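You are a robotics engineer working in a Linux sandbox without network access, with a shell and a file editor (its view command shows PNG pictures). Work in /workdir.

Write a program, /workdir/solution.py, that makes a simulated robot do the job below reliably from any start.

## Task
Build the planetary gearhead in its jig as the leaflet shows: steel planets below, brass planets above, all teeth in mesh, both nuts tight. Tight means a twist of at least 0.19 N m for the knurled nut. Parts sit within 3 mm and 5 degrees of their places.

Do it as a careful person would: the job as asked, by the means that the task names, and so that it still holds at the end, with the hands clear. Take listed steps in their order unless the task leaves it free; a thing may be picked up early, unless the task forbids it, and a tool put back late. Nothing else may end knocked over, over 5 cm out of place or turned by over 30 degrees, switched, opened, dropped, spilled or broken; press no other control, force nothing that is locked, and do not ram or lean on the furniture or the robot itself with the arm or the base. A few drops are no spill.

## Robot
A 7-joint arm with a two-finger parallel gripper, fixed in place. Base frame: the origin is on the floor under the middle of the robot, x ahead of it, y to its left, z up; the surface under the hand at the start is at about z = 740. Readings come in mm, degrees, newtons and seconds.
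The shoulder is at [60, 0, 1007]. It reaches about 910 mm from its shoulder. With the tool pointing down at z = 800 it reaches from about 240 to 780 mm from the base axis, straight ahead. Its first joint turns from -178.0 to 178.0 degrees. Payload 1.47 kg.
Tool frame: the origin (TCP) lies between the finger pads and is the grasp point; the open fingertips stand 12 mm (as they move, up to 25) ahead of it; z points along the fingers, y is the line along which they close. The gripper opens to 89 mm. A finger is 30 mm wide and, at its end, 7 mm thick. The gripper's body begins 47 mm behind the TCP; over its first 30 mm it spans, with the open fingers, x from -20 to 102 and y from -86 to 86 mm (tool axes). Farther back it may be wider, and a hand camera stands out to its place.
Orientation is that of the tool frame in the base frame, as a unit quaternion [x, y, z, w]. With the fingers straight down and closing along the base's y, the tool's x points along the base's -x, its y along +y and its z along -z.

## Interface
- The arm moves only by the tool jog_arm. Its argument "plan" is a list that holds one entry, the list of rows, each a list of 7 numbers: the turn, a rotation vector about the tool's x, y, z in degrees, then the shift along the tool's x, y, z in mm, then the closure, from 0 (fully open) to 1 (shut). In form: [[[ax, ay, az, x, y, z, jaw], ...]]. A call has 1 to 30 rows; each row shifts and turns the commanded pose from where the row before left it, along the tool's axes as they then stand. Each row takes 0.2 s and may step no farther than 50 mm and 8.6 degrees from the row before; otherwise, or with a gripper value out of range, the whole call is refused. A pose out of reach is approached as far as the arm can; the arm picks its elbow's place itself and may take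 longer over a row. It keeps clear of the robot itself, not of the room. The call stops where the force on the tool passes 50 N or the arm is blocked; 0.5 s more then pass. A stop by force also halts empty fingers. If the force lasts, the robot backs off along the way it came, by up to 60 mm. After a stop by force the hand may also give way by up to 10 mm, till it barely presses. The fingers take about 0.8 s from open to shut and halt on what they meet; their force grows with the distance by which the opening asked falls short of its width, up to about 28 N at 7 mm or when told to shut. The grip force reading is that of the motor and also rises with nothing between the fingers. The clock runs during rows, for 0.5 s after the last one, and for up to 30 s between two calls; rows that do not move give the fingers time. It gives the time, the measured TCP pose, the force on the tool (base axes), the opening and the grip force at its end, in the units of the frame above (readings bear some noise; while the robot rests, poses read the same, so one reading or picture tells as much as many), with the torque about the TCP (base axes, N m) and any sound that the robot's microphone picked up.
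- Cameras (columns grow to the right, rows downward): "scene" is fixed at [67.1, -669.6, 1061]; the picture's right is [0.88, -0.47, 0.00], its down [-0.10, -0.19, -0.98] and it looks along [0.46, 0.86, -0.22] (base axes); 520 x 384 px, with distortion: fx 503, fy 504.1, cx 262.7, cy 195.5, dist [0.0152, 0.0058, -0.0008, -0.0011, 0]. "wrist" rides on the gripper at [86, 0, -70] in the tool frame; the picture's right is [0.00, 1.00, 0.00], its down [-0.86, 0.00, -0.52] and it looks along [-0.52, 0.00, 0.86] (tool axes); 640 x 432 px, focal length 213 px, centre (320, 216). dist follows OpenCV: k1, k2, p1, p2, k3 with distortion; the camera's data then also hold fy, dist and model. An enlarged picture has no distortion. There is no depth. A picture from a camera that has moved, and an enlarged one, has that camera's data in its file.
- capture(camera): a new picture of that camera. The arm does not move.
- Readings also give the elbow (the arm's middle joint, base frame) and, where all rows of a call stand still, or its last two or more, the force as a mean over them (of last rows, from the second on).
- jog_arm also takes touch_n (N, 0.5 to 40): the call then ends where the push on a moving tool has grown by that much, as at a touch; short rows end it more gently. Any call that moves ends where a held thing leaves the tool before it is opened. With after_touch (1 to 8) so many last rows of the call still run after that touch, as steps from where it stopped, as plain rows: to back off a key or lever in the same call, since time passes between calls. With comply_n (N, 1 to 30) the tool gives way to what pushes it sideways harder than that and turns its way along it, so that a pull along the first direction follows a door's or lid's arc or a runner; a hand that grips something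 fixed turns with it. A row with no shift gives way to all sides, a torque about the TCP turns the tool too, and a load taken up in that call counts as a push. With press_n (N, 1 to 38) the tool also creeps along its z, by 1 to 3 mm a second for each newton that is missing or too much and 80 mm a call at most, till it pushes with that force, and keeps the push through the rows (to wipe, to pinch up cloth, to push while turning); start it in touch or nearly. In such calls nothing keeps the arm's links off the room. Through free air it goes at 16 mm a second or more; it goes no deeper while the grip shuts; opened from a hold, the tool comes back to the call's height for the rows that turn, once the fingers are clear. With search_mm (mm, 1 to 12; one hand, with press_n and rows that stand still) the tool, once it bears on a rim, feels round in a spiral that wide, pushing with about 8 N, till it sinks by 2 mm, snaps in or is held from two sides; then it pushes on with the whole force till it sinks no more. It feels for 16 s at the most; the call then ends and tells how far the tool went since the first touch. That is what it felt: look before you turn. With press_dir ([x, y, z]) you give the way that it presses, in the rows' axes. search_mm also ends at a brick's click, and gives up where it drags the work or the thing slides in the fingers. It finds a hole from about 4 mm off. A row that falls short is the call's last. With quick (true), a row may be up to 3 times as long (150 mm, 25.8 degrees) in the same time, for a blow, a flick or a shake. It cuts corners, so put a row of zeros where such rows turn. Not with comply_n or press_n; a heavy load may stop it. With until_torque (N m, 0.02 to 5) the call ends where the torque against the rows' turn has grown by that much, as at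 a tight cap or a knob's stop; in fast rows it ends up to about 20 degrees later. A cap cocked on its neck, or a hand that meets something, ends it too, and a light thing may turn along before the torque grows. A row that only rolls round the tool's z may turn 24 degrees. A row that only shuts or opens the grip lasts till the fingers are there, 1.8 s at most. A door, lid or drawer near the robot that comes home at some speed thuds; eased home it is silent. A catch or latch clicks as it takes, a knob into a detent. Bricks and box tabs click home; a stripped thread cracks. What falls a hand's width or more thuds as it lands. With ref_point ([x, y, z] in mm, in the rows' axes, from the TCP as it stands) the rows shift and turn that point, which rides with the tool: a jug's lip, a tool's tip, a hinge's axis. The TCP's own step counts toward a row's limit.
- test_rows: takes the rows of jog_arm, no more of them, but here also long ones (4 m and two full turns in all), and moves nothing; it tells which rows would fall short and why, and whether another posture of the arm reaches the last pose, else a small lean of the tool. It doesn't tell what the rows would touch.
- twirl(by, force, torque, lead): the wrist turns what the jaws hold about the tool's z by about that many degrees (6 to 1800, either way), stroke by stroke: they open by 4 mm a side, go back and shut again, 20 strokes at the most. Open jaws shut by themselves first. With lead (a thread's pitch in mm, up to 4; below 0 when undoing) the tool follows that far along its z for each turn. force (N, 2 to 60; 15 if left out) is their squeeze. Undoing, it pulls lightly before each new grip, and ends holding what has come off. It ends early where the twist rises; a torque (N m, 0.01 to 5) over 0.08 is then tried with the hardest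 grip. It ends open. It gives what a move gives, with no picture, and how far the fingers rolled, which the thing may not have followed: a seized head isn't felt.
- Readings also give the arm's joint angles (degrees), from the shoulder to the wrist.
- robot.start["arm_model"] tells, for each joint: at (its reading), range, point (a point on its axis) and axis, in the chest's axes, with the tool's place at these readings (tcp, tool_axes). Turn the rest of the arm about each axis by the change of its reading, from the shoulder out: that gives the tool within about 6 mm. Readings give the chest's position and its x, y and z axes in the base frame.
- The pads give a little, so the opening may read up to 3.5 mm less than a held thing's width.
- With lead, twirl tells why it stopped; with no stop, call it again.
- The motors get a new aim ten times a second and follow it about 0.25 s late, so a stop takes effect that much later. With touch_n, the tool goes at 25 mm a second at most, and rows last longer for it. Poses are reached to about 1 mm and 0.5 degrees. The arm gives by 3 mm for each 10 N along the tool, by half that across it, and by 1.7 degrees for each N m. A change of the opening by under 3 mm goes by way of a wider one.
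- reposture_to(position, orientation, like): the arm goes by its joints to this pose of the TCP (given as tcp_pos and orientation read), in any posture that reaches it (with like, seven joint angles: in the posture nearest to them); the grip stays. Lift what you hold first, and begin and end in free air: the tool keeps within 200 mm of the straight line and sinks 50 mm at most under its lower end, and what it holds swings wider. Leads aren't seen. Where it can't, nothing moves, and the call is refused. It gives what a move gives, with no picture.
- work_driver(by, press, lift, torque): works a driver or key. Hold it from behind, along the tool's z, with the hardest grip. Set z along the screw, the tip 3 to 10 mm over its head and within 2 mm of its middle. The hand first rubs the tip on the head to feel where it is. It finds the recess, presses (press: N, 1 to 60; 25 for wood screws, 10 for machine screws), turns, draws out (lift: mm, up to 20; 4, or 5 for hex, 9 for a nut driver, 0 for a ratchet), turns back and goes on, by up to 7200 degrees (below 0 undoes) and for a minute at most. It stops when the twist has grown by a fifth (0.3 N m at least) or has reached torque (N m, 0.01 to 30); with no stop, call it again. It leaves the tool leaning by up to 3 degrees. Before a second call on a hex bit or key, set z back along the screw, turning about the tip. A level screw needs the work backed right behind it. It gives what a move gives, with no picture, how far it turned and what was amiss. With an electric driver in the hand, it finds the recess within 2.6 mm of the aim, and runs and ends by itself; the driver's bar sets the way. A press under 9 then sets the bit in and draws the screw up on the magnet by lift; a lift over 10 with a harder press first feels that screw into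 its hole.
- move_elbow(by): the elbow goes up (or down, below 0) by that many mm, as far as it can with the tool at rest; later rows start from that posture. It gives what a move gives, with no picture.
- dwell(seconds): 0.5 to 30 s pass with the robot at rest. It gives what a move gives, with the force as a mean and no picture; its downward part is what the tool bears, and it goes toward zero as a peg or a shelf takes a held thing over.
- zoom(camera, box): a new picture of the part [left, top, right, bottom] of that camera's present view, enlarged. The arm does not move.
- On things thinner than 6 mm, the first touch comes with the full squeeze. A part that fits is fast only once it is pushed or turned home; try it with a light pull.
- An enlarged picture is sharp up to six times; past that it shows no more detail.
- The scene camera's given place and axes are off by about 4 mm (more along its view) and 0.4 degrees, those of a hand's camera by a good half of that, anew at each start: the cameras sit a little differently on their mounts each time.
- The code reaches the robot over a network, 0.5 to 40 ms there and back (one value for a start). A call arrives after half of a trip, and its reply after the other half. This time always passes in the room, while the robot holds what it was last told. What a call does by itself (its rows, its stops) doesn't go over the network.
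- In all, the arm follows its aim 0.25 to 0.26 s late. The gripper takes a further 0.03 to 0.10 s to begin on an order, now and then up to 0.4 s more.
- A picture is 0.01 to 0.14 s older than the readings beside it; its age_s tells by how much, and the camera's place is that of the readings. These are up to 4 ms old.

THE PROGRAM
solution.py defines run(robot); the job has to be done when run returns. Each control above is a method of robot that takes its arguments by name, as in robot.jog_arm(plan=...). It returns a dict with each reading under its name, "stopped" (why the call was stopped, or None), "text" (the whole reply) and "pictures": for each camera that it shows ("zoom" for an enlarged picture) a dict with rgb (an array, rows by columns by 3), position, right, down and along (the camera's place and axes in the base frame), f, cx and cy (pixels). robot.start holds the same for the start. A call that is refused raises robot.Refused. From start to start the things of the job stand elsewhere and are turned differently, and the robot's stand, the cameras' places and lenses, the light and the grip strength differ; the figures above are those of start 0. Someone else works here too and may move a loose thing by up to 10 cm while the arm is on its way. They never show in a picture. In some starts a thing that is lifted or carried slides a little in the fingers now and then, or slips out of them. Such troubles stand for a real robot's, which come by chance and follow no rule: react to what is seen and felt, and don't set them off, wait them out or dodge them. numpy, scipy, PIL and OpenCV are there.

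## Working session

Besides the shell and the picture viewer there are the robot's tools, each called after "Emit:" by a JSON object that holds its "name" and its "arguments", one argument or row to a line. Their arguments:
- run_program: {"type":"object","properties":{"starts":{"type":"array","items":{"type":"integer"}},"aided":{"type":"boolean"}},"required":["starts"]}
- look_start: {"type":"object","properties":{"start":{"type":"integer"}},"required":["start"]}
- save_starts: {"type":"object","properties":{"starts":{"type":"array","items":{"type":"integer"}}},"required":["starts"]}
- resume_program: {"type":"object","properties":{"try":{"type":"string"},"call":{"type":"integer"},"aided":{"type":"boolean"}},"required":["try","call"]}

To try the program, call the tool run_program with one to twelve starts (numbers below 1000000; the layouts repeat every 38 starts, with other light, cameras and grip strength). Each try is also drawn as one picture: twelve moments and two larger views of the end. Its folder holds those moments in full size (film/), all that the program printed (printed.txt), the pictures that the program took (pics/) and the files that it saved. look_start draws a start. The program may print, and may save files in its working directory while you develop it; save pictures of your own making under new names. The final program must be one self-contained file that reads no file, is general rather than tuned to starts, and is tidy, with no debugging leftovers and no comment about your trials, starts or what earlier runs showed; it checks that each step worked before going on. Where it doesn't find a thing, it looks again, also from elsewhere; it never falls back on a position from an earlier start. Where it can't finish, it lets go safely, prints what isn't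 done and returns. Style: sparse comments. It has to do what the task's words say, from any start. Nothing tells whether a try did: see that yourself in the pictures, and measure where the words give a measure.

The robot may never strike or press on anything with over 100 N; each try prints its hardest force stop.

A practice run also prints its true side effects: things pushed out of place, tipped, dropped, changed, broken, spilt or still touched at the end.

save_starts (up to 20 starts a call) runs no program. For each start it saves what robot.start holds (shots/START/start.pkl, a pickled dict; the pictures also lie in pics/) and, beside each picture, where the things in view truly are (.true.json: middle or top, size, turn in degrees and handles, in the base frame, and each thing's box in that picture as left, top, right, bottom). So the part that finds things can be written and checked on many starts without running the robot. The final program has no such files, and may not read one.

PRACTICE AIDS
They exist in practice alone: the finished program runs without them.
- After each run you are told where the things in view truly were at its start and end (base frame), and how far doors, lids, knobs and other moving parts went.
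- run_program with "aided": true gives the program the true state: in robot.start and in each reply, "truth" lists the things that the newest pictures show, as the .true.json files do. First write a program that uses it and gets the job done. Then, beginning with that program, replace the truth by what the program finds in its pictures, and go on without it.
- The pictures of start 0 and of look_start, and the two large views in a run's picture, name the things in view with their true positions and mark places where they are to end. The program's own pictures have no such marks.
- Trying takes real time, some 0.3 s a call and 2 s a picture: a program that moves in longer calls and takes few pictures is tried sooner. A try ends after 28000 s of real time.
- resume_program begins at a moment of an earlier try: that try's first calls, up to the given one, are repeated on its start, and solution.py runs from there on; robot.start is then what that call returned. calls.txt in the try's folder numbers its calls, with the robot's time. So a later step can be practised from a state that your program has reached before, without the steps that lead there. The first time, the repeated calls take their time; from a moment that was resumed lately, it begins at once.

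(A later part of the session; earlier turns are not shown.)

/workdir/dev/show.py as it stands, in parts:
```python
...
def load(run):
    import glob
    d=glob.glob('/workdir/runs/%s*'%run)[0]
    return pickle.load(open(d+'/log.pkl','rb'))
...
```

```bash
cd /workdir && sed -n 1720,2049p solution.py
```

```text
    def set_down(self):
        """Puts the held part on the bench, feeling for it."""
        arm = self.arm
        self.hold.width = arm.gap
        self.lift()
        for _ in range(3):
            aim = self.free_place()
            self.travel(aim.shifted(UP * 30))
            arm.glide(aim.shifted(-UP * 10), step=4, touch_n=9 if self.part.kind is HOUSING else 3)
            self.check_grip()
            if arm.pose.p[2] < aim.p[2] + 9:
                break
            self.take_stock(self.two_views(self.part.middle, 250, 85))
        part = self.release(8)
        erect = upright([*part.pose.p[:2], self.bench], part.pose.yaw)
        self.loose.append(Part(part.kind, part.pose, astray=True) if part.fallen else Part(part.kind, erect))

    def fetch(self, kind, target, slack):
        """Picks up a part of that kind; returns the target, turned to suit the grip."""
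        for moves in range(5):
            part = self.locate(kind)
            if not part.astray:
                grip, turned_target, cost = self.direct_grip(part, target, slack)
                if cost < (1.0 if moves < 3 else np.inf):
                    self.pick(part, grip, kind.width)
                    return turned_target
            self.make_room(part)
        raise Trouble(f'the {kind.label} could not be gripped')

    def feel_in(self, target):
        """From a stop short of the seat: gives way to the chamfers under a light push, then feels round."""
        arm = self.arm
        for options in ({'comply_n': 1}, {'search_mm': 2}):
            height = self.height_over(target)
            if 'search_mm' in options and apart(self.part.pose.p, target.p) > 0.8:
                above = self.tool_for(target.shifted(UP * (height + 3)))
                arm.glide(arm.aim.shifted(UP * 3))
                arm.settle(above)
                arm.glide(above.shifted(-UP * (height + 8)), step=2, comply=2, touch_n=4)
            for _ in range(4):
                if self.height_over(target) < 1.8:
                    return self.in_hand()
                height = self.height_over(target)
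                arm.press(6, 2 if 'search_mm' in options else 10, **options)
                if self.height_over(target) > height - 2 and arm.force[2] > 3:
                    break
                options = {'comply_n': 1}

    def insert(self, target, rise):
        """Lowers the held part into its place; rise: the height over it at which the part is still free."""
        arm, kind = self.arm, self.part.kind
        for twist in {MIDDLE: (0, 0, 12), SUN: (0, 0, 12), RING: (0, 0.5, -0.5)}.get(kind, (0, 0)):
            place = target * upright([0, 0, 0], twist)
            clear = max(rise, self.stud_top + 3 - kind.face - place.p[2]) if self.built[1:] else rise
            self.travel(self.tool_for(place.shifted(UP * clear)))
            self.in_hand()
            above = self.tool_for(place.shifted(UP * rise))
            arm.settle(above)
            arm.glide(above.shifted(-UP * (rise + 5)), step=3, comply=2, touch_n=5)
            if self.height_over(place) > 1.8:
                self.feel_in(place)
            if self.height_over(place) < 3.0 and apart(self.part.pose.p, place.p) < 5:
                return
            self.lift()
        raise Trouble(f'the {kind.label} would not go in')


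# ---------------------------------------------------------------- the job

THREAD = 5.3
TIGHT = 0.19


def leeway(kind):
    """How far a part may seem below and above its place; a nut counts anywhere on its thread."""
    return (-THREAD - 3.5, 3.0) if kind is NUT else (-3.5, 2.0)


def in_place(part, target):
    (low, high), off = leeway(part.kind), part.pose.p - target.p
    return low < off[2] < high and apart(off, 0) < 4 and part.pose.tilt < 4.5


class Job(Hand):
    def __init__(self, robot):
        super().__init__(robot)
        self.base = self.carrier = None
        self.planets = {}
        self.mishaps = (Trouble, ValueError, IndexError, cv2.error, robot.Refused)

    def level(self, z, turn=0.0):
        return self.base * upright(UP * z, turn)

    def pin_pose(self, i):
        """Where a planet goes, turned so that its teeth will meet those of the ring."""
        carrier, turn = self.carrier, self.carrier.pose.yaw - self.base.yaw
        return upright(carrier.pose.apply(polar(PIN_RADIUS, 120 * i, carrier.kind.face)), self.base.yaw - 2 * turn)

    def sun_pose(self, z):
        """The place between the planets, turned so that the teeth meet their gaps."""
        poses = [p.pose for p in self.planets.values()]
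        middle = np.mean([p.p for p in poses], axis=0)
        turns = [2 * np.degrees(np.arctan2(*(p.p - middle)[1::-1])) - p.yaw + 15 for p in poses]
        turn = np.degrees(np.angle(np.exp(12j * np.radians(turns)).sum())) / 12
        return upright([*middle[:2], self.base.p[2] + z], turn)

    def middle_pose(self):
        pose = self.sun_pose(8.6)
        return upright(pose.p, self.base.yaw + 21 + wrap(pose.yaw - 15 - self.base.yaw - 21, 30))

    def measure_stage(self, views, *pins):
        """The top carrier and its planets, which turn and shift a little whenever they are touched."""
        carrier = self.carrier
        shape = carrier_shape(carrier.kind.face, [*self.planets, *pins])
        seed = upright([*self.base.p[:2], carrier.pose.p[2]], carrier.pose.yaw)
        fits = [refine(shape, views, best_of(shape, views, shifted(turned(start, 9, 1.5), 2, 0.4), 0.16),
                       (50, 50, 0.3, 1, 1, 50), (0.5, 0.35, 0.35))
                for start in (seed, best_of(shape, views, turned(seed, 58, 2), 0.6))]
        pose, fit = fits[fits[1][1] > 1.1 * fits[0][1]]
        if fit > 0.25:
            carrier.pose = Pose([*pose.p[:2], carrier.pose.p[2]], pose.R)
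        for i, planet in self.planets.items():
            pose = best_of(planet.kind.shape, views, turned(self.pin_pose(i), 15, 2))
            planet.pose = refine(planet.kind.shape, views, pose, STANDING, (0.5, 0.35))[0]

    def view_stack(self, over, z, turn):
        return self.two_views(np.r_[over.p[:2], z], 175, 50, turn)

    def inspect(self, kind, target):
        """The part as seen in its place, or None."""
        for turn in (0, 90):
            views = self.view_stack(target if kind is NUT else self.jig, target.p[2] + kind.face, turn)
            if kind in (STEEL, BRASS):
                pin = min(range(3), key=lambda i: apart(self.pin_pose(i).p, target.p))
                self.measure_stage(views, pin)
                target = self.pin_pose(pin)
            elif kind is RING:
                self.measure_stage(views)
            pose = target
            for span, step, heights in ((2.4, 0.4, [0]), (1.2, 0.4, np.arange(leeway(kind)[0] + 0.5, 12))):
                spins = turned(pose, min(kind.period / 2, 15 if kind.period < 180 else 2), 2)
                poses = [p.shifted(UP * z) for p in shifted([pose], span, step) for z in heights]
                pose = best_of(kind.shape, views, poses, 0.2)
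                pose = best_of(kind.shape, views, [Pose(pose.p, p.R) for p in spins])
            sigma = (50, 50, 50, 1, 1, 50) if kind.period < 120 else FREE
            part = judge(Part(kind, pose), views, sigma, (0.8, 0.5, 0.35, 0.35))
            if part.fit > 0.55 and in_place(part, target):
                return part
        return None

    def recover(self):
        """Frees the hand after a mishap."""
        for _ in range(3):
            try:
                return self.set_down() if self.part else None
            except self.mishaps as trouble:
                print(f'While setting a part down: {trouble}.')
        if self.part:
            self.lost[self.part.kind] = self.part.middle
            self.release(8)

    def tidy(self):
        """Stands up the parts that lie about, so that the fingers do not run into them."""
        for kind in filter(self.missing, PARTS):
            try:
                part = self.search(kind)
                if part and part.astray:
                    self.make_room(part)
            except self.mishaps as trouble:
                print(f'Mishap: {trouble}.')
                self.recover()
        self.mirages = []

    def retrieve(self, kind, target):
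        """Gets a lost part back onto the bench; returns it instead if it turns out to be in its place."""
        part = self.inspect(kind, target) if apart(self.lost[kind], target.p) < 15 else None
        part = part or self.locate(kind)
        if in_place(part, target):
            self.loose = [p for p in self.loose if p is not part]
            return Part(kind, part.pose)
        if part.astray:
            self.make_room(part)
        return None

    def mount(self, kind, target, rise, slack):
        """Fetches a part and puts it in; returns it as seen there afterwards, or None."""
        target = self.fetch(kind, target, slack)
        self.insert(target, rise)
        screwed = kind is NUT and self.screw(target, 4)
        self.built.append(self.release(slack))
        self.lost[kind] = self.built[-1].middle
        try:
            return Part(kind, target) if screwed else self.inspect(kind, target)
        finally:
            self.built.pop()

    def put(self, kind, place, rise, slack=6):
        """Gets a part of that kind to where place() says, whatever goes wrong on the way."""
        for attempt in range(9):
            try:
                part = self.retrieve(kind, place()) if attempt and kind in self.lost else None
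                if not part and attempt and self.carrier and kind not in (COVER, NUT):
                    self.measure_stage(self.view_stack(self.jig, self.carrier.face[2] + 12, 90))
                part = part or self.mount(kind, place(), rise, slack)
                if not part:
                    raise Trouble(f'the {kind.label} was not seen in its place')
                self.lost.pop(kind, None)
                self.built.append(part)
                print(f'In place: {kind.label}.')
                return part
            except self.mishaps as trouble:
                print(f'Mishap: {trouble}.')
                self.recover()
        raise Lost(f'the {kind.label} is not in its place')

    def stage(self, carrier, kind):
        """Puts three planets on the carrier, in the order that leaves the fingers most room."""
        def cost(order):
            total, points = 0.0, near(self.obstacles(), carrier.face, 130)
            for i in order:
                target = self.pin_pose(i)
                total += min(min(self.place_costs(kind, target, d, points, 4).values()) for d in (0, 3, -3, 6, -6))
                points = np.vstack([points, target.apply(kind.tops)])
            return total

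        self.carrier, self.planets = carrier, {}
        for i in min(itertools.permutations(range(3)), key=cost):
            self.planets[i] = self.put(kind, lambda: self.pin_pose(i), 16, 4)

    def thread_top(self, side):
        return self.base * upright([side * STUD, 0, 53.3 + THREAD])

    def around(self, nut):
        """The hand upright about a nut, turned about as it is."""
        turn = azimuth(nut.p)
        heading = turn + np.clip(self.arm.aim.heading - turn, -ROLL_LIMIT, ROLL_LIMIT)
        return Aim(nut.p + grip_of(NUT, 0).p, heading)

    def twirl(self, by, force=15, torque=1.5 * TIGHT):
        arm = self.arm
        arm.read(self.robot.twirl(by=by, force=force, torque=torque, lead=float(np.sign(by))))
        arm.jaw = 1.0 if arm.gap < NUT.width + 3 else 1 - arm.gap / OPEN
        return arm.reply['fingers rolled']

    def screw(self, nut, calls):
        """Turns the nut between the fingers down; returns whether it came to a stop."""
        arm, rolled = self.arm, 0.0
        if self.part:
            arm.press(5, 6, comply_n=1)
        for _ in range(calls):
            rolled += abs(self.twirl(1800))
            if arm.stopped:
                return True
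            height = max(nut.p[2] - rolled / 360, self.thread_top(1).p[2] - THREAD)
            aim = self.around(nut.shifted(UP * (height - nut.p[2])))
            if np.linalg.norm(aim.p - arm.pose.p) > 1.5:
                arm.settle(aim)
        return False

    def stroke(self, nut):
        """A slow turn with the hardest grip, which works the nut on even where the fingers slip."""
        arm, start = self.arm, Aim(self.around(nut).p, azimuth(nut.p) + 40)
        arm.set_gap(NUT.width + 10)
        arm.move(start)
        arm.settle(start)
        arm.set_gap(0)
        arm.run([[0, 0, 2, 0, 0, 0, arm.jaw]] * 30, until_torque=1.4 * TIGHT)

    def wring(self, nut):
        """Turns the nut home; returns whether it then bears the twist that counts as tight."""
        self.twirl(600, 60, 2 * TIGHT)
        for _ in range(8):
            self.stroke(nut)
        self.twirl(900, 60, TIGHT)
        slip = re.search(r'about ([\d.]+) N m', self.arm.stopped)
        return float(slip[1]) >= TIGHT if slip else 'asked for' in self.arm.stopped

    def tighten(self, side):
        """Makes sure that the nut is down on the cover and tight; one that has jammed high is first backed off."""
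        arm, top = self.arm, self.thread_top(side)
        for _ in range(4):
            nut = self.inspect(NUT, top)
            high = nut is not None and nut.pose.p[2] > top.p[2] - THREAD + 2.3
            place = top if high else top.shifted(-UP * THREAD)
            arm.jaw = 1 - (NUT.width + 10) / OPEN
            self.travel(self.around(place).backed(25))
            arm.settle(self.around(place).backed(15))
            arm.glide(self.around(place), touch_n=5)
            if high:
                self.twirl(-400)
                if arm.jaw == 1.0:
                    arm.press(5, 10, comply_n=1)
                self.screw(place, 4)
            tight = not high and self.wring(place)
            arm.set_gap(NUT.width + 12)
            arm.glide(arm.aim.backed(20), step=7)
            if tight:
                return True
        return False

    def build(self):
        self.find_jig()
        self.tidy()
        housing = self.put(HOUSING, lambda: self.jig.shifted(UP * 26), 22)
        self.base = upright(housing.pose.apply(UP * 28), housing.pose.yaw)
        self.stage(self.put(OUTPUT, lambda: self.level(-44.0, 24), 49), STEEL)
        self.put(RING, lambda: self.level(0), 72)
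        self.stage(self.put(MIDDLE, self.middle_pose, 17), BRASS)
        self.put(RING, lambda: self.level(21.5), 51)
        self.put(SUN, lambda: self.sun_pose(29), 17)
        self.put(COVER, lambda: self.level(43), 29)
        for side in (1, -1):
            self.put(NUT, lambda: self.thread_top(side), 14, 0)
        if not all([self.tighten(side) for side in (1, -1)]):
            raise Lost('a nut did not bear the twist asked for')
        print('Both nuts are tight.')


def run(robot):
    job = Job(robot)
    try:
        job.build()
    except (Lost, *job.mishaps) as trouble:
        left = [k.label for k in PARTS if sum(p.kind is k for p in job.built) < k.count]
        print(f'Not finished: {trouble}. Not built in: {", ".join(left) or "nothing"}. The nuts may not be tight.')
    for step in (job.recover, job.rise):
        try:
            step()
        except job.mishaps as trouble:
            print(f'While clearing the hand: {trouble}.')
```

```bash
cd /workdir && python3 - <<'E'
import json,cv2,numpy as np
ims=[]
for n in (346,355,364,373,382,392,401,410,414):
    f='runs/028_start50/pics/%03d_zoom'%n
    m=json.load(open(f+'.json'));im=cv2.imread(f+'.png')
    r=np.array(m['right']);print(n,m['position'],'close axis',round(np.degrees(np.arctan2(r[1],r[0])),1),m['f'])
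    im=(255*(im/255)**.7).astype('u1');im=cv2.resize(im,(427,288));cv2.putText(im,str(n),(4,20),0,.7,(0,255,255),2);ims.append(im)
cv2.imwrite('/tmp/a.png',np.vstack([np.hstack(ims[i:i+3]) for i in (0,3,6)]))
E
sed -n 640,880p solution.py
```

```text
        return self.view(self.robot.zoom(camera='wrist', box=box)['pictures']['zoom'])


# ---------------------------------------------------------------- the parts

def disc_points(radius, z, at=(0, 0), step=3.0):
    out = [[at[0], at[1], z]]
    for r in np.arange(radius, 0.1, -2 * step):
        out += [polar(r, a, z) + [at[0], at[1], 0] for a in np.linspace(0, 360, int(6.3 * r / step) + 5)[1:]]
    return np.array(out)


def box_points(x0, x1, y0, y1, z, step=4.0):
    x, y = np.meshgrid(np.linspace(x0, x1, int((x1 - x0) / step) + 2), np.linspace(y0, y1, int((y1 - y0) / step) + 2))
    return np.c_[x.ravel(), y.ravel(), np.full(x.size, z)]


def eared_points(z, hole=0.0):
    points = np.vstack([disc_points(30, z), box_points(29, 48, -8, 8, z), box_points(-48, -29, -8, 8, z)])
    return points[np.hypot(points[:, 0], points[:, 1]) >= hole]


def carrier_points(top):
    pins = [disc_points(2.5, top + 11.6, polar(PIN_RADIUS, a)) for a in (0, 120, 240)]
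    return np.vstack([disc_points(21.3, top)] + pins)


class Body:
    """A part as seen from any side, made of cylinders (radius, from, to, ribs, place) and rims (radius, height).

    lathe has only the edges that do not turn with the part; points lie on its surface; handles: cylinders to grip.
    """

    def __init__(self, cylinders, rims=(), ears=(), studs=()):
        self.shape, self.lathe, points = Shape(), Shape(), []
        for radius, low, high, ribs, *at in cylinders:
            count, place = int(8 * np.sqrt(radius)), at or (0, 0)
            for shape in [self.shape] + [self.lathe] * (not at):
                shape.solid(radius, low, high, place).arc(radius, low, count, place).arc(radius, high, count, place)
                shape.shaft(radius, low + 1.5, high - 1.5, int(np.sqrt(4 * (high - low))), place)
                for angle in np.linspace(0, 360, ribs, endpoint=False):
                    shape.line(polar(radius, angle, low + 1.5), polar(radius, angle, high - 1.5), 3)
            points += [disc_points(radius, z, place) for z in np.linspace(low, high, int((high - low) / 6) + 2)]
        for (radius, z), shape in itertools.product(rims, (self.shape, self.lathe)):
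            shape.arc(radius, z, int(8 * np.sqrt(radius)))
        self.round_points = np.vstack(points)
        self.handles = [(*max(cylinders)[:3], 0)] + [(2.6, 62, 82, x) for x in studs]
        for z, side in itertools.product(ears, (1, -1)):
            self.shape.ear(z, side).solid(8, *ears, (side * STUD, 0))
            points.append(box_points(29, 48, -8, 8, z) * [side, 1, 1])
        self.points = np.vstack(points)
        self.middle = UP * self.lathe.points[:, 2].max() / 2
        self.size = float(np.linalg.norm(self.lathe.points - self.middle, axis=1).max())


def pins_on(top):
    return [(2.5, top, top + 11, 0, *polar(PIN_RADIUS, a)[:2]) for a in (0, 120, 240)]


PLANET_BODY = Body([(9.3, 0.3, 11.7, 12)], [(6.58, 0), (6.58, 12), (3.4, 0), (3.4, 12)])
BODIES = {
    'housing': Body([(18.3, 0, 14, 0), (29.9, 14, 28, 0), (2.6, 28, 95, 0, STUD, 0), (2.6, 28, 95, 0, -STUD, 0)],
                    [(12.85, 28), (7.9, 28)], (14, 28), (STUD, -STUD)),
    'output': Body([(6, 0, 44.2, 0), (21.5, 44.4, 52, 0), *pins_on(52.2)]),
    'middle': Body([(9.3, 0.3, 12.4, 12), (21.5, 12.6, 20.2, 0), *pins_on(20.4)], [(5.7, 0)]),
    'steel': PLANET_BODY, 'brass': PLANET_BODY,
    'ring': Body([(29.9, 0, 21.4, 0)], [(27.3, 0), (27.3, 21.4)], (0, 21.4)),
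    'sun': Body([(9.3, 0.3, 14, 12), (5.95, 14, 32.2, 0)], [(5.7, 0)]),
    'cover': Body([(29.9, 0, 10, 0)], [(17.58, 12.1)], (0, 10)),
    'nut': Body([(6.8, 0, 9, 0), (12.3, 9, 20, 12)], [(3.35, 0), (3.35, 20)])}


def either_end(*angles):
    return [a + end for a in angles for end in (0, 180)]


class Kind:
    """A kind of thing; lengths in mm from the middle of its foot.

    face: height of its main face; circles: radii of round edges there; patch: radii between which it has its colour;
    period: the turn after which it looks the same; usual, any_way: how crisply its models fit as a rule;
    tops: upper surface; width: between the fingers; tip: height of the fingertips; grips: headings of the hand;
    steady: the tilt from which it falls back onto its foot.
    """

    def __init__(self, name, label, count, colour, face, circles, patch, period, usual, tops,
                 width=0.0, tip=0.0, grips=(), steady=0.0):
        self.label, self.count, self.colour, self.face = label, count, colour, face
        self.circles, self.patch, self.period, self.usual, self.tops = circles, patch, period, usual, tops
        self.width, self.tip, self.grips, self.steady = width, tip, grips, steady
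        self.shape, self.body = SHAPES[name], BODIES.get(name)
        self.either_way, self.any_way = name in ('steel', 'brass', 'ring'), min(usual, 0.33)
        self.radius = float(np.hypot(tops[:, 0], tops[:, 1]).max())
        self.height = float(tops[:, 2].max())


ANY = list(range(0, 360, 15))
ON_FLATS = [a + 7.5 for a in ANY]
BETWEEN_TEETH = list(range(15, 360, 30))
CLEAR_OF_EARS = either_end(0, 12, -12, 24, -24, 36, -36)
STUD_TOPS = np.vstack([disc_points(3, 95, (s * STUD, 0)) for s in (1, -1)])
PLANET_TOPS = disc_points(9.65, 12, step=2)

JIG = Kind('jig', 'jig', 1, 'grey', JIG_TOP, (18.75,), (20, 24), 180, 0.4,
           np.vstack([box_points(-49, 49, -25.5, 25.5, JIG_TOP), box_points(-73.5, 73.5, -47, 47, 9),
                      box_points(34, 46, -15, 15, JIG_TOP + 6), box_points(-46, -34, -15, 15, JIG_TOP + 6)]))
STAND = Kind('stand', 'carrier stand', 1, 'blue', 24, (10.5,), (14, 22), 360, 0.5, box_points(-108, 32, -26, 42, 24))
HOUSING = Kind('housing', 'output housing', 1, 'blue', 28, (29.8, 12.85, 7.9), (17, 27), 180, 0.37,
               np.vstack([eared_points(28), STUD_TOPS]), 60, 17, either_end(0, 10, -10), 18)
OUTPUT = Kind('output', 'output carrier', 1, 'grey', 52.2, (21.3,), (2, 12), 120, 0.33,
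              carrier_points(52.2), 42.6, 46, ON_FLATS, 5)
MIDDLE = Kind('middle', 'middle carrier', 1, 'grey', 20.4, (21.3,), (2, 12), 120, 0.33,
              carrier_points(20.4), 42.6, 15, ON_FLATS, 12)
STEEL = Kind('steel', 'steel planet', 3, 'grey', 12, (6.58, 3.4), (4.2, 5.8), 30, 0.4,
             PLANET_TOPS, 19, 4.5, BETWEEN_TEETH, 45)
BRASS = Kind('brass', 'brass planet', 3, 'brass', 12, (6.58, 3.4), (4.2, 5.8), 30, 0.45,
             PLANET_TOPS, 19, 4.5, BETWEEN_TEETH, 45)
RING = Kind('ring', 'toothed ring', 2, 'grey', 21.4, (29.8, 27.3), (28.2, 29), 180, 0.46,
            eared_points(21.5, 23), 60, 6, CLEAR_OF_EARS, 50)
SUN = Kind('sun', 'sun gear', 1, 'grey', 32.5, (5.2,), (0.5, 3), 30, 0.27,
           np.vstack([disc_points(9.65, 14), disc_points(6, 33)]), 12, 18, ANY, 18)
COVER = Kind('cover', 'input cover', 1, 'blue', 11, (29.8, 17.58), (20, 27), 180, 0.47,
             np.vstack([eared_points(10), disc_points(17.6, 12)]), 60, 2, CLEAR_OF_EARS, 50)
NUT = Kind('nut', 'knurled nut', 2, 'brass', 20, (12.08, 3.2), (4.5, 10.5), 15, 0.5,
           disc_points(12.5, 20), 25, 9, ANY, 12)
PARTS = (HOUSING, OUTPUT, MIDDLE, STEEL, BRASS, RING, SUN, COVER, NUT)


class Part:
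    """fit: 1 where its model fits the pictures as well as usual; astray: it has fallen or rests on other things."""

    def __init__(self, kind, pose, fit=1.0, astray=False):
        self.kind, self.pose, self.fit, self.astray = kind, pose, fit, astray

    @property
    def face(self):
        return self.pose.apply(UP * self.kind.face)

    @property
    def middle(self):
        return self.pose.apply(self.kind.body.middle)

    @property
    def fallen(self):
        return self.pose.R[2, 2] < np.cos(np.radians(8))

    @property
    def shape(self):
        return self.kind.body.shape if self.fallen else self.kind.shape

    @property
    def tops(self):
        return self.pose.apply(self.kind.body.points if self.fallen else self.kind.tops)

    def covers(self, other, view):
        """Whether the other's middle lies within this one's outline, in the view or from straight above."""
        outline = self.pose.apply(self.kind.tops[self.kind.tops[:, 2] < self.kind.face + 15])
        if outside(outline[:, :2], other.face[None, :2])[0] < 0:
            return True
        if self.kind in (JIG, STAND) and other.kind in (OUTPUT, MIDDLE):
            return False
        return outside(view.project(outline), view.project(other.face[None]))[0] < 0

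    def clashes(self, other, view):
        if self.astray or other.astray:
            return self.kind.colour == other.kind.colour and np.linalg.norm(self.face - other.face) < 6
        return self.covers(other, view) or other.covers(self, view)


def grip_of(kind, heading, offset=0.0, lean=0.0, at=None, width=None):
    """The tool's pose in the part's frame. lean tips the fingers toward the heading; at: where their tips go."""
    if at is None:
        at = UP * max(kind.tip, 1.5 + 15 * np.sin(np.radians(lean)))
    return Aim.pitched(at - polar(offset, heading), heading, lean).backed(tip_ahead(width or kind.width))


def upright_grips(part):
    """Grips on a standing part, with their width and a cost for leaning outward and for letting the part swing."""
    kind = part.kind
    holds = [(None, kind.width, kind.grips + either_end(45, -45) * (kind in (RING, COVER)))]
    holds += [(np.array([s * STUD, 0, 52.0]), 5, ANY) for s in (1, -1) if kind is HOUSING]
    for (at, width, headings), lean in itertools.product(holds, range(0, 36, 4)):
        for heading in headings:
            outward = abs(wrap(part.pose.yaw + heading - azimuth(part.pose.p))) <= 65
            if not lean or (outward and (kind is not HOUSING or at is not None)):
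                swing = 0 if at is None else 0.12 + 0.6 * abs(np.cos(np.radians(heading)))
                yield grip_of(kind, heading, 0, lean, at, width), width, 0.01 * lean + swing


def standing(kind, held):
    """The hand's pitch that stands a held part up best, the tilt left then, and how far it is below the tool."""
    wanted = np.degrees(np.arctan2(held.R[0, 2], -held.R[2, 2])) * (abs(held.R[1, 2]) < 0.8)
    limits = (-36.0, 76.0 if kind.radius > 20 else 62.0)
    if kind.either_way:
        wanted = wrap(wanted - np.mean(limits), 180) + np.mean(limits)
    pitch = np.clip(wanted, *limits)
    return pitch, abs(wanted - pitch), -(Aim.pitched(LEVEL, 0, pitch) * held).apply(kind.body.points)[:, 2].min()


def righting_grips(part, radius, low, high, aside):
    """Grips on one handle of a fallen part, with a cost for a poor hold and for a tilted or high set-down."""
    kind, up, width = part.kind, part.pose.R[2], 2 * radius
    handle, tip = np.outer(np.linspace(low, high, 9), UP) + [aside, 0, 0], tip_ahead(width)
    fingers = hand_boxes(width, width + 8)
    spots = np.array([[x, 0, tip - depth] for x in range(-12, 13, 3) for depth in (3, 5, 8, 12, 18)])
    at_edge = np.exp(-np.minimum(15 - abs(spots[:, 0]), tip - spots[:, 2]) / 3)
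    headings = np.degrees(np.arctan2(up[1], up[0])) + np.arange(0, 360, 15)
    for heading, turn in itertools.product(headings, range(-177, 180, 6)):
        grip = Aim.pitched(handle[4], heading, turn)
        upward = up @ grip.R
        if -upward[2] < np.cos(np.radians(40)) or abs(upward[1]) > 0.55:
            continue
        lines = grip.inverse().apply(handle) + spots[:, None]
        overlap = np.mean((abs(lines[..., 0]) < 14.5) & (lines[..., 2] < tip - 0.5), axis=1)
        pitch, tilt, below = standing(kind, grip.inverse())
        hand = Aim.pitched(LEVEL, 0, pitch)
        upset = tilt + np.maximum(spots @ hand.R[2] - below - lowest(hand, fingers), 0)
        costs = (0.3 * (1 - overlap + at_edge) + 0.6 * np.minimum(upset / kind.steady, 1) ** 2 + upset / 150
                 + 0.5 * abs(upward[1]))
        for i in np.flatnonzero((overlap > 0.5) & (lowest(part.pose * grip, fingers) - spots @ upward > BENCH_Z)):
            yield grip * Pose(-spots[i]), width, costs[i]


def end_grips(part):
    """Grips across the ends of a small lying part, which serve only to get it into the open."""
    axis, length = part.pose.R[:, 2], 2 * part.kind.body.middle[2]
    if part.kind.radius < 13 and abs(axis[2]) < 0.25:
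        across = either_end(np.degrees(np.arctan2(axis[1], axis[0])) + 90)
        for heading, pitch, x, depth in itertools.product(across, range(-36, 37, 6), range(-12, 13, 3), (0, 3, 6)):
            aim = Aim.pitched(part.middle, heading, pitch) * Pose([x, 0, depth - tip_ahead(length)])
            yield part.pose.inverse() * aim, length, 1.2 + 0.03 * (abs(x) - depth) + 0.002 * abs(pitch)


def stray_grips(part):
    return itertools.chain(*(righting_grips(part, *handle) for handle in part.kind.body.handles), end_grips(part))


# ---------------------------------------------------------------- finding things

PROPPED = (50, 50, 5, 5, 5, 50)
Traceback (most recent call last):
  File "<stdin>", line 5, in <module>
FileNotFoundError: [Errno 2] No such file or directory: 'runs/028_start50/pics/346_zoom.json'
```

View /tmp/a.png

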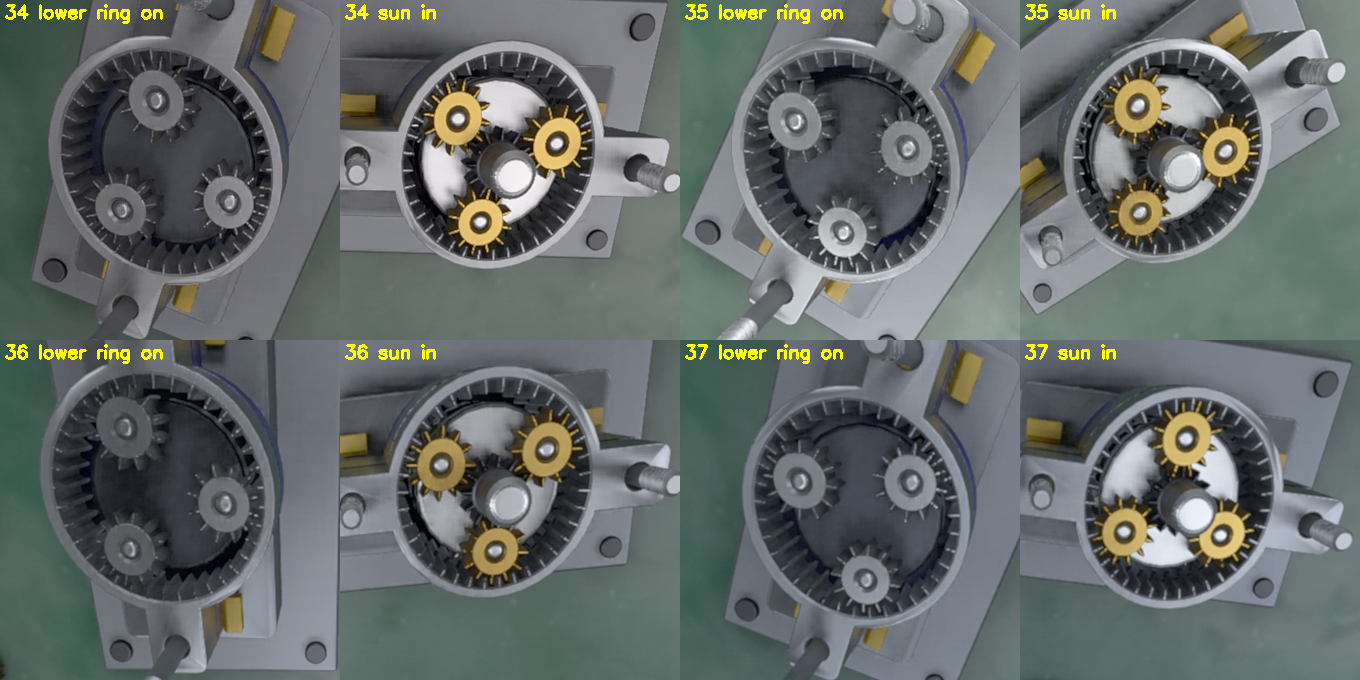

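```bash
cd /workdir && ls runs/028_start50/pics | grep png | tr '\n' ' ' | cut -c1-3000; echo; grep -n "def hand_boxes" -A42 solution.py; sed -n 1255,1350p solution.py
```

```text
000_scene.png 000_wrist.png 003_zoom.png 005_zoom.png 007_zoom.png 010_zoom.png 012_zoom.png 014_zoom.png 017_zoom.png 019_zoom.png 021_zoom.png 024_zoom.png 026_zoom.png 028_zoom.png 031_zoom.png 033_zoom.png 036_zoom.png 038_zoom.png 040_zoom.png 043_zoom.png 045_zoom.png 048_zoom.png 050_zoom.png 053_zoom.png 056_zoom.png 058_zoom.png 061_zoom.png 068_zoom.png 072_zoom.png 082_zoom.png 084_zoom.png 086_zoom.png 089_zoom.png 091_zoom.png 096_zoom.png 099_zoom.png 107_zoom.png 109_zoom.png 111_zoom.png 113_zoom.png 116_zoom.png 120_zoom.png 123_zoom.png 132_zoom.png 135_zoom.png 137_zoom.png 139_zoom.png 141_zoom.png 146_zoom.png 149_zoom.png 156_zoom.png 158_zoom.png 160_zoom.png 163_zoom.png 165_zoom.png 169_zoom.png 173_zoom.png 181_zoom.png 184_zoom.png 186_zoom.png 188_zoom.png 190_zoom.png 195_zoom.png 198_zoom.png 205_zoom.png 207_zoom.png 209_zoom.png 211_zoom.png 214_zoom.png 220_zoom.png 223_zoom.png 230_zoom.png 232_zoom.png 234_zoom.png 236_zoom.png 238_zoom.png 243_zoom.png 246_zoom.png 252_zoom.png 255_zoom.png 257_zoom.png 259_zoom.png 261_zoom.png 265_zoom.png 269_zoom.png 275_zoom.png 277_zoom.png 279_zoom.png 281_zoom.png 283_zoom.png 289_zoom.png 292_zoom.png 298_zoom.png 300_zoom.png 303_zoom.png 305_zoom.png 307_zoom.png 312_zoom.png 315_zoom.png 327_zoom.png 331_zoom.png 333_zoom.png 335_zoom.png 337_zoom.png 340_zoom.png 344_zoom.png 347_zoom.png 353_zoom.png 357_zoom.png 360_zoom.png 362_zoom.png 364_zoom.png 368_zoom.png 371_zoom.png 377_zoom.png 380_zoom.png 382_zoom.png 384_zoom.png 386_zoom.png 391_zoom.png 393_zoom.png 395_zoom.png 401_zoom.png 403_zoom.png 405_zoom.png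 410_zoom.png 412_zoom.png 414_zoom.png 419_zoom.png 421_zoom.png 423_zoom.png 430_zoom.png 432_zoom.png 434_zoom.png 439_zoom.png 441_zoom.png 443_zoom.png 448_zoom.png 451_zoom.png 453_zoom.png 457_zoom.png 465_zoom.png 467_zoom.png 469_zoom.png 473_zoom.png 476_zoom.png 493_zoom.png 495_zoom.png 497_zoom.png 503_zoom.png 506_zoom.png 511_zoom.png 521_zoom.png 523_zoom.png 578_zoom.png 580_zoom.png 

437:def hand_boxes(shut, wide):
438-    """Room that the hand needs between two openings: x from, x to, |y| from, |y| to, farthest z."""
439-    tip, out = max(tip_ahead(shut), tip_ahead(wide)), wide / 2
440-    boxes = [(-15, 15, shut / 2, out + 7, tip), (-11, 11, shut / 2, out + 14, tip - 8.5),
441-             (-24, 30, -1, 52, -47), (28, 104, -1, 22, -47), (-48, 104, -1, 56, -77)]
442-    for rise in range(0, 36, 4):
443-        outer = min(out + 16 + (rise + 2) * (1.58 - 0.01 * wide), 58 + 0.33 * wide)
444-        boxes.append((-13, 13, shut / 2 - rise, outer, tip - 41 - rise))
445-    return np.array(boxes, float)
446-
447-
448-def clearance(tool, boxes, points):
449-    """Least distance (below 0: overlap) of the points from the hand, as it comes along its z."""
450-    local = (points - tool.p) @ tool.R
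451-    local = local[(np.abs(local[:, 1]) < 110) & (np.abs(local[:, 0] - 28) < 100)]
452-    local = local[(local[:, 2] < -20) | (np.abs(local[:, 0]) < 25 + np.abs(boxes[boxes[:, 4] > -45, :2]).max())]
453-    if not len(local):
454-        return 25.0
455-    x, y, z = local[:, :1], np.abs(local[:, 1:2]), local[:, 2:]
456-    apart = np.stack([np.maximum(boxes[:, 0] - x, x - boxes[:, 1]), np.maximum(boxes[:, 2] - y, y - boxes[:, 3]),
457-                      z - boxes[:, 4]])
458-    distance = np.linalg.norm(np.maximum(apart, 0), axis=0) + np.minimum(apart.max(0), 0)
459-    return float(min(distance.min(), 25.0))
460-
461-
462-def lowest(tool, boxes):
463-    """Height of the hand's lowest corner."""
464-    x, y, z = tool.R[2]
465-    drop = np.minimum(x * boxes[:, 0], x * boxes[:, 1]) - abs(y) * boxes[:, 3] + z * boxes[:, 4]
466-    return float(tool.p[2] + drop.min())
467-
468-
469-class Aim(Pose):
470-    """A tool pose. The heading of the tool's x is not wrapped, so it also fixes the wrist's roll."""
471-
472-    def __init__(self, p, heading, lean=LEVEL):
473-        self.heading, self.lean = float(heading), np.array(lean, float)
474-        super().__init__(p, rot(lean) @ rot_z(heading) @ FLIP)
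475-
476-    @staticmethod
477-    def pitched(p, heading, pitch):
478-        """The fingers are tipped toward the heading, which lifts the camera."""
479-        return Aim(p, heading, polar(-pitch, heading + 90))


def risk(room):
    return float(np.exp(-room / 2.0))


def near(points, centre, radius=150.0):
    return points[np.linalg.norm((points - centre)[:, :2], axis=1) < radius]


def with_walls(points):
    """The points of upper surfaces, and more beneath them."""
    cells = [np.unique(np.round(points[points[:, 2] > z + 2, :2] / 3), axis=0) * 3 for z in WALL_LEVELS]
    return np.vstack([points] + [np.c_[xy, np.full(len(xy), z)] for xy, z in zip(cells, WALL_LEVELS)])


def apart(a, b):
    return float(np.linalg.norm((a - b)[:2]))


class Cell:
    """Keeps track of the things on the bench and moves the hand among them."""

    def __init__(self, robot):
        self.robot, self.arm, self.ground = robot, Arm(robot), Ground()
        self.jig = None
        self.loose, self.built, self.memory = [], [], []
        self.part = self.hold = None
        self.lost, self.failed, self.mirages = {}, [], []
        self.turns = itertools.cycle((90, -90, 0))

    @property
    def bench(self):
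        return self.jig.p[2] if self.jig else BENCH_Z

    @property
    def stud_top(self):
        return self.bench + 26 + HOUSING.height

    def obstacles(self, *without):
        return np.vstack([self.ground.tall] + [p.tops for p in self.loose + self.built if p not in without])

    def safe_heights(self, aims, floor=0.0):
        """For each aim, the least height at which the hand and what it holds are clear of everything."""
        arm, opening = self.arm, OPEN * (1 - self.arm.jaw)
        boxes = hand_boxes(0, max(opening, arm.gap))
        boxes[0, 4] = tip_ahead(min(opening, arm.gap) if self.part is None else arm.gap)
        if self.part:
            x, y, z = self.hold.pose.apply(self.part.kind.body.points).T
            sag = 20 if self.hold.width < 8 else 1
            boxes = np.vstack([boxes, [x.min() - 3, x.max() + 3, -1, np.abs(y).max() + 3, z.max() + sag]])
        points, heights = self.obstacles(), []
        for aim in aims:
            local, z = near(points, aim.p, 280), self.bench + floor + 12 + aim.p[2] - lowest(aim, boxes)
            while clearance(aim.at_height(z), boxes, local) < 12 and z < BENCH_Z + 320:
                z += 5
            while aim.R[2, 2] > -0.77 and aim.at_height(z).limb_room(points) < 10 and z < BENCH_Z + 320:
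                z += 5
            heights.append(z)
        return np.array(heights)

    def safe_height(self, aim):
        return self.safe_heights([aim])[0]

    def check_grip(self):
        arm, part = self.arm, self.part
        if part:
            part.pose = arm.pose * self.hold.pose
        if part and arm.gap < self.hold.width - 2.5:
            arm.run(arm.still(4))
            if arm.gap > 2.5:
                raise Trouble(f'the {part.kind.label} has shifted in the fingers')
            self.lost[part.kind], self.part = part.middle, None
            raise Trouble(f'the {part.kind.label} slipped out of the fingers')

    def travel(self, aim):
        """Goes to the aim over all that is or may have been put in the way; a part is carried low and calmly."""
        arm, start = self.arm, self.arm.aim
        way, turn = apart(aim.p, start.p), abs(aim.heading - start.heading) + np.linalg.norm(aim.lean - start.lean)
        floor = max([p.kind.height for p in self.loose] + [0]) if way > 60 else 0
        stops = [start.toward(aim, t) for t in np.linspace(0, 1, int(np.hypot(way / 22, turn / 7.5)) + 2)]
        z = self.safe_heights(stops, floor)
        if self.part:
            z = np.max([z, np.r_[z[1:], aim.p[2]], np.r_[start.p[2], z[:-1]]], axis=0)
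            z = np.minimum(np.maximum.accumulate(z), np.maximum.accumulate(z[::-1])[::-1])
            arm.move(*[a.at_height(h).pulled_in() for a, h in zip(stops, z)], aim, step=25)
        else:
            arm.move(*[a.at_height(max(z.max(), a.p[2])).pulled_in() for a in (start, aim)], aim)
            if 'left the tool' in arm.stopped:
                return self.travel(aim)
        self.check_grip()
        if np.linalg.norm(arm.pose.p - aim.p) > 12:
            raise Trouble(f'the arm fell short of its aim ({arm.stopped})')

    def rise(self):
        """Goes up and draws in, clear of everything."""
```

```bash
cd /workdir && python3 - <<'E'
import json,cv2,numpy as np
ims=[]
for n in (384,386,395,405,414,423,434,443,453,457,469,473):
    f='runs/028_start50/pics/%03d_zoom'%n
    m=json.load(open(f+'.json'));im=cv2.imread(f+'.png')
    r=np.array(m['right']);print(n,m['position'],'close axis',round(np.degrees(np.arctan2(r[1],r[0])),1),m['f'])
    im=(255*(im/255)**.7).astype('u1');im=cv2.resize(im,(427,288));cv2.putText(im,str(n),(4,20),0,.7,(0,255,255),2);ims.append(im)
cv2.imwrite('/tmp/b.png',np.vstack([np.hstack(ims[i:i+3]) for i in (0,3,6,9)]))
E
```

```text
384 [650.7, 127.6, 991.2] close axis -0.2 547.6
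386 [679.5, 96.6, 864.9] close axis -83.1 1273.6
395 [681.2, 102.8, 864.0] close axis -79.0 1273.6
405 [681.3, 99.9, 866.7] close axis -82.1 1273.6
414 [680.0, 89.3, 867.1] close axis -85.8 1273.6
423 [681.8, 100.4, 863.4] close axis -79.2 1273.6
434 [679.9, 91.9, 863.4] close axis -84.9 1273.6
443 [679.0, 98.7, 865.0] close axis -79.9 1273.6
453 [679.6, 107.6, 867.0] close axis -73.9 1273.6
457 [678.1, 109.2, 844.5] close axis -74.0 1273.6
469 [742.2, 70.7, 865.3] close axis -84.6 1273.6
473 [742.7, 70.9, 843.8] close axis -84.6 1273.6
```

View /tmp/b.png

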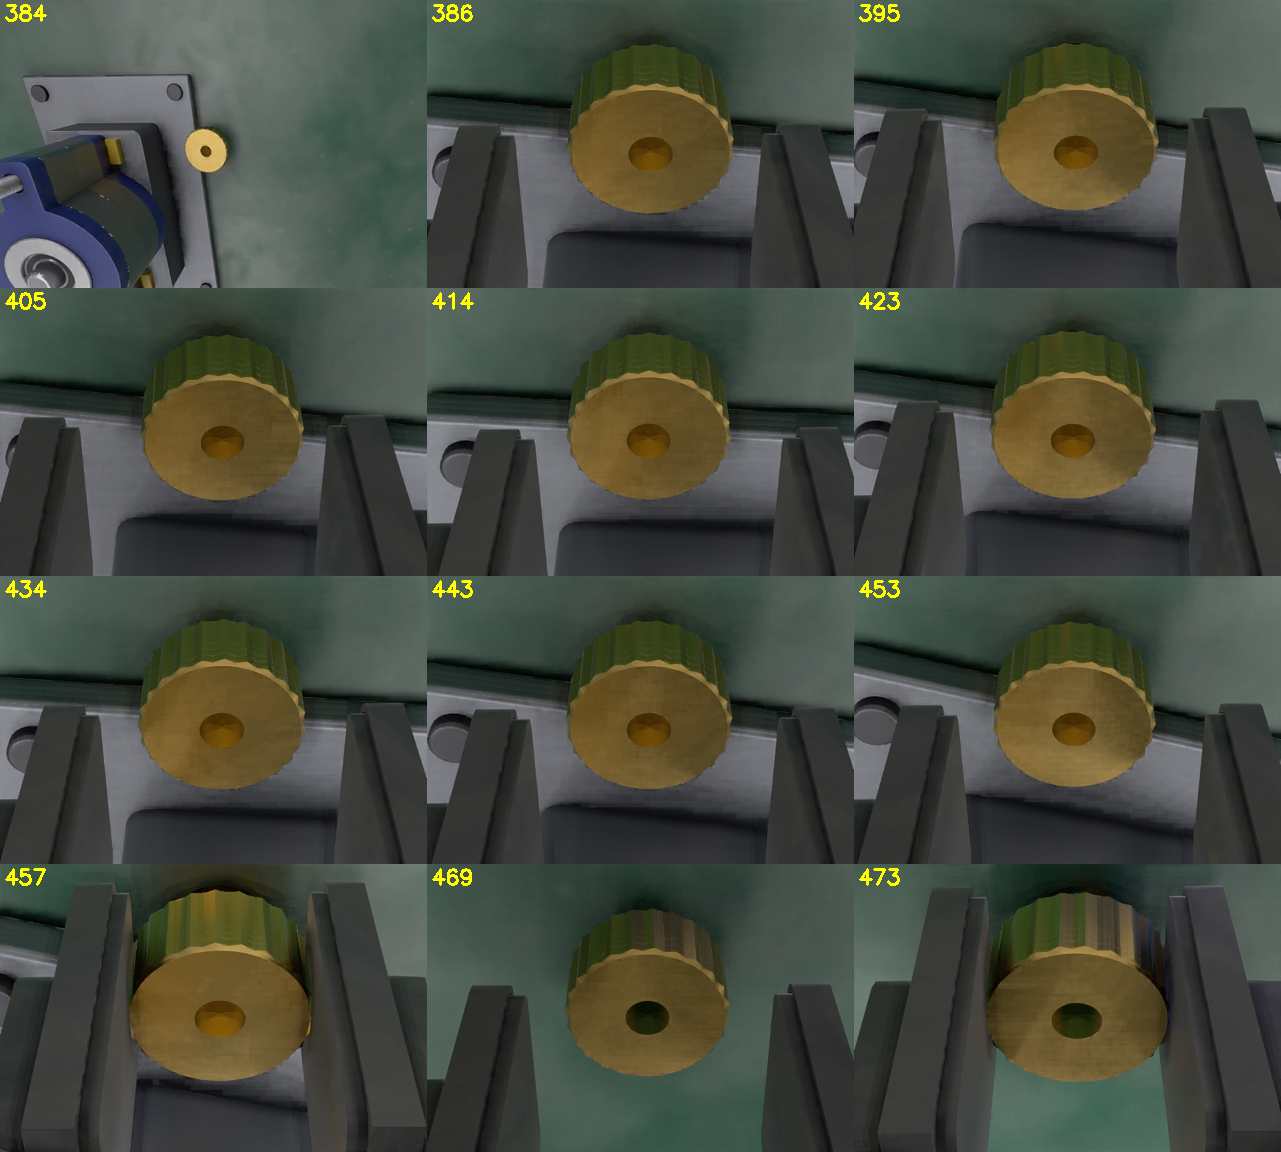

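```bash
cd /workdir && cat > solution.py <<'E'
import numpy as np
def run(robot):
    def say(tag, o):
        print(tag, o['tcp_pos'], o['orientation'], 'F', o['force'], 'M', o['moment'], o['finger_gap'], o['stopped'])
    s = robot.start
    say('start', s)
    jaw = 1 - 33 / 89
    say('rest', robot.dwell(seconds=2))
    say('touch', robot.jog_arm(plan=[[[0, 0, 0, 0, 0, 2.5, jaw]] * 10], touch_n=8))
    say('dwell', robot.dwell(seconds=2))
    say('more', robot.jog_arm(plan=[[[0, 0, 0, 0, 0, 1.5, jaw]] * 2]))
    for _ in range(4):
        say('dwell', robot.dwell(seconds=2))
    c = robot.capture(camera='scene')['pictures']['scene']
    d = np.array([c['right'], c['down'], c['along']]) @ (np.array([565, 80, 830.]) - c['position'])
    u, v = c['cx'] + c['f'] * d[0] / d[2], c['cy'] + c['f'] * d[1] / d[2]
    robot.zoom(camera='scene', box=[int(u - 70), int(v - 55), int(u + 70), int(v + 55)])
    robot.capture(camera='wrist')
E
python3 - <<'E'
import json,numpy as np
T=np.array([[0,1,0],[-.857,0,-.515],[-.515,0,.857]])
for n in (386,395,405,414,423,434,443,453,457):
    m=json.load(open('/workdir/runs/028_start50/pics/%03d_zoom.json'%n))
    C=np.array([m['right'],m['down'],m['along']]);R=C.T@T
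    p=np.array(m['position'])-R@[86,0,-70]
    print(n,p.round(1),'z',R[:,2].round(3),'x',R[:,0].round(2),'stud local',[((np.array([540,y,861.])-p)@R).round(1) for y in (90,10)])
E
```

```text
386 [594.3  86.5 794.7] z [ 0.002  0.004 -1.   ] x [0.99 0.12 0.  ] stud local [array([-53.3, -10.3, -66.4]), array([-63. ,  69.1, -66.7])]
395 [596.7  86.4 794.1] z [-0.001  0.001 -1.   ] x [ 0.98  0.19 -0.  ] stud local [array([-55. , -14.4, -66.8]), array([-70.3,  64.1, -66.9])]
405 [595.8  87.9 797.1] z [-0.005 -0.002 -1.   ] x [ 0.99  0.14 -0.  ] stud local [array([-55.3,  -9.7, -63.6]), array([-66.3,  69.5, -63.4])]
414 [593.9  83.  797.5] z [-0.005  0.001 -1.   ] x [ 1.    0.07 -0.  ] stud local [array([-53.5, -11. , -63.2]), array([-59.4,  68.8, -63.3])]
423 [596.8  84.1 794.1] z [-0.007 -0.003 -1.   ] x [ 0.98  0.19 -0.01] stud local [array([-55.2, -16.3, -66.5]), array([-70.2,  62.3, -66.3])]
434 [593.8  84.3 794. ] z [-0.007  0.001 -1.   ] x [ 1.    0.09 -0.01] stud local [array([-53.5, -10.6, -66.6]), array([-60.6,  69.1, -66.7])]
443 [594.1  83.6 795.4] z [-0.004 -0.    -1.   ] x [ 0.98  0.18 -0.  ] stud local [array([-52.3, -15.9, -65.4]), array([-66.4,  62.9, -65.4])]
453 [596.5  83.9 797.5] z [-0.006  0.001 -1.   ] x [ 0.96  0.28 -0.01] stud local [array([-53. , -21.7, -63.1]), array([-75.1,  55.2, -63.2])]
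457 [595.6  85.1 774.5] z [ 0.002 -0.004 -1.   ] x [0.96 0.28 0.  ] stud local [array([-52. , -19.6, -86.7]), array([-74.1,  57.2, -86.3])]
```

Emit:
{"name": "resume_program", "arguments": {
  "try": "028_start50",
  "call": 347
}}

```text
start 50: the program ran to its end; ended at 494 s after 11 calls; force stops 0; side effects: pg housing is still touched; picture: runs/029_start50/film.png
truly, at the start (base frame, mm): output housing middle [614.0, 184.0, 788.0], turned 64.0 degrees; output carrier middle [343.0, 275.0, 772.0], turned -112.0 degrees; middle carrier middle [620.0, 392.0, 756.0], turned -50.0 degrees; sun gear middle [452.0, 99.0, 756.0], turned -99.0 degrees; steel planet gear middle [443.0, 51.0, 746.0], turned 151.0 degrees; steel planet gear middle [438.0, 158.0, 746.0], turned -102.0 degrees; steel planet gear middle [474.0, -166.0, 746.0], turned -120.0 degrees; toothed ring middle [619.0, -131.0, 751.0], turned -156.0 degrees; brass planet gear middle [393.0, 43.0, 746.0], turned -71.0 degrees; brass planet gear middle [382.0, -121.0, 746.0], turned 83.0 degrees; brass planet gear middle [454.0, -112.0, 746.0], turned 45.0 degrees; toothed ring middle [361.0, -30.0, 751.0], turned -160.0 degrees; input cover middle [695.0, 41.0, 746.0], turned 173.0 degrees; knurled nut middle [595.0, 85.0, 750.0], turned 33.0 degrees; knurled nut middle [506.0, -322.0, 750.0], turned 4.0 degrees
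truly, at the end (base frame, mm): output housing middle [540.0, 50.0, 813.0], turned 90.0 degrees; sun gear middle [541.0, 50.0, 840.0], turned 176.0 degrees; toothed ring middle [540.0, 50.0, 826.0], turned 90.0 degrees; toothed ring middle [540.0, 50.0, 805.0], turned 90.0 degrees; input cover middle [540.0, 50.0, 843.0], turned -90.0 degrees; knurled nut middle [595.0, 85.0, 750.0], turned 33.0 degrees; knurled nut middle [506.0, -322.0, 750.0], turned 4.0 degrees; carrier stand middle [515.0, 245.0, 752.0], turned -90.0 degrees; leaflet middle [899.0, -17.0, 873.0], turned -89.0 degrees
start [595.0, 85.5, 795.1] [0.998, 0.06, 0.002, -0.002] F [-0.2, -0.1, 0.2] M [-0.01, 0.0, -0.01] 32.9 None
rest [595.1, 85.7, 795.2] [0.998, 0.061, 0.002, -0.002] F [-0.4, -0.2, -0.2] M [0.0, -0.02, 0.01] 32.9 None
touch [595.5, 85.8, 779.3] [0.998, 0.061, -0.001, 0.001] F [0.8, 0.3, 1.0] M [0.03, 0.01, 0.03] 32.9 stopped in row 9: the force on the tool changed by as much as was asked; the commanded pose now lies on the row's line, as far along as the tool got
dwell [595.5, 85.9, 779.3] [0.998, 0.061, 0.0, 0.002] F [0.1, -0.1, -1.2] M [0.01, 0.0, 0.0] 32.9 None
more [595.4, 85.7, 779.2] [0.998, 0.061, -0.001, 0.002] F [-2.4, 1.3, 4.6] M [-0.09, 0.1, -0.06] 32.9 None
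dwell [595.4, 85.7, 779.2] [0.998, 0.061, -0.001, 0.002] F [-2.8, 1.2, 6.0] M [-0.07, 0.1, -0.04] 32.9 None
dwell [595.4, 85.7, 779.2] [0.998, 0.061, -0.001, 0.002] F [-2.5, 1.3, 4.9] M [-0.08, 0.07, -0.04] 32.9 None
dwell [595.4, 85.6, 779.2] [0.998, 0.061, -0.001, 0.002] F [-2.9, 1.4, 6.2] M [-0.07, 0.06, -0.06] 32.9 None
dwell [595.4, 85.6, 779.2] [0.998, 0.061, -0.001, 0.002] F [-2.3, 1.1, 5.1] M [-0.06, 0.11, -0.1] 32.9 None
```

```bash
cd /workdir && cp final_v3.py.txt solution.py && ls runs/029_start50/pics && python3 - <<'E'
import glob,cv2,json,numpy as np
f=sorted(glob.glob('/workdir/runs/029_start50/pics/*_zoom.png'))[-1]
im=cv2.imread(f);im=(255*(im/255)**.6).astype('u1');m=json.load(open(f[:-3]+'json'));print(m,im.shape)
im=cv2.resize(im,None,fx=2,fy=2,interpolation=cv2.INTER_CUBIC)
cv2.imwrite('/tmp/b.png',im)
E
grep -n "hand_boxes\|limb_room" solution.py
```

```text
398_scene.json
398_scene.png
399_zoom.json
399_zoom.png
400_wrist.json
400_wrist.png
{'position': [-133.2, 683.3, 1127.8], 'right': [-0.6486, -0.7611, 0.0], 'down': [-0.2063, 0.1758, -0.9626], 'along': [0.7326, -0.6243, -0.2711], 'f': 1805.0, 'cx': 248.3, 'cy': 127.7, 'age_s': 0.09} (385, 520, 3)
437:def hand_boxes(shut, wide):
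518:    def limb_room(self, points):
843:    fingers = hand_boxes(width, width + 8)
1300:        boxes = hand_boxes(0, max(opening, arm.gap))
1311:            while aim.R[2, 2] > -0.77 and aim.at_height(z).limb_room(points) < 10 and z < BENCH_Z + 320:
1558:        boxes, out = hand_boxes(kind.width, kind.width + slack), {}
1567:        aim, boxes = Aim.of(part.pose * grip), hand_boxes(width, width + 8)
1597:            if cost < best[2] and clearance(grip, hand_boxes(width + 4, width + 8), kind.body.points) > 0:
1708:        boxes, points = hand_boxes(arm.gap, arm.gap + 8), self.obstacles()
1716:            if aim.in_reach() and clearance(aim, boxes, points) > 20 and aim.limb_room(points) > 15:
```

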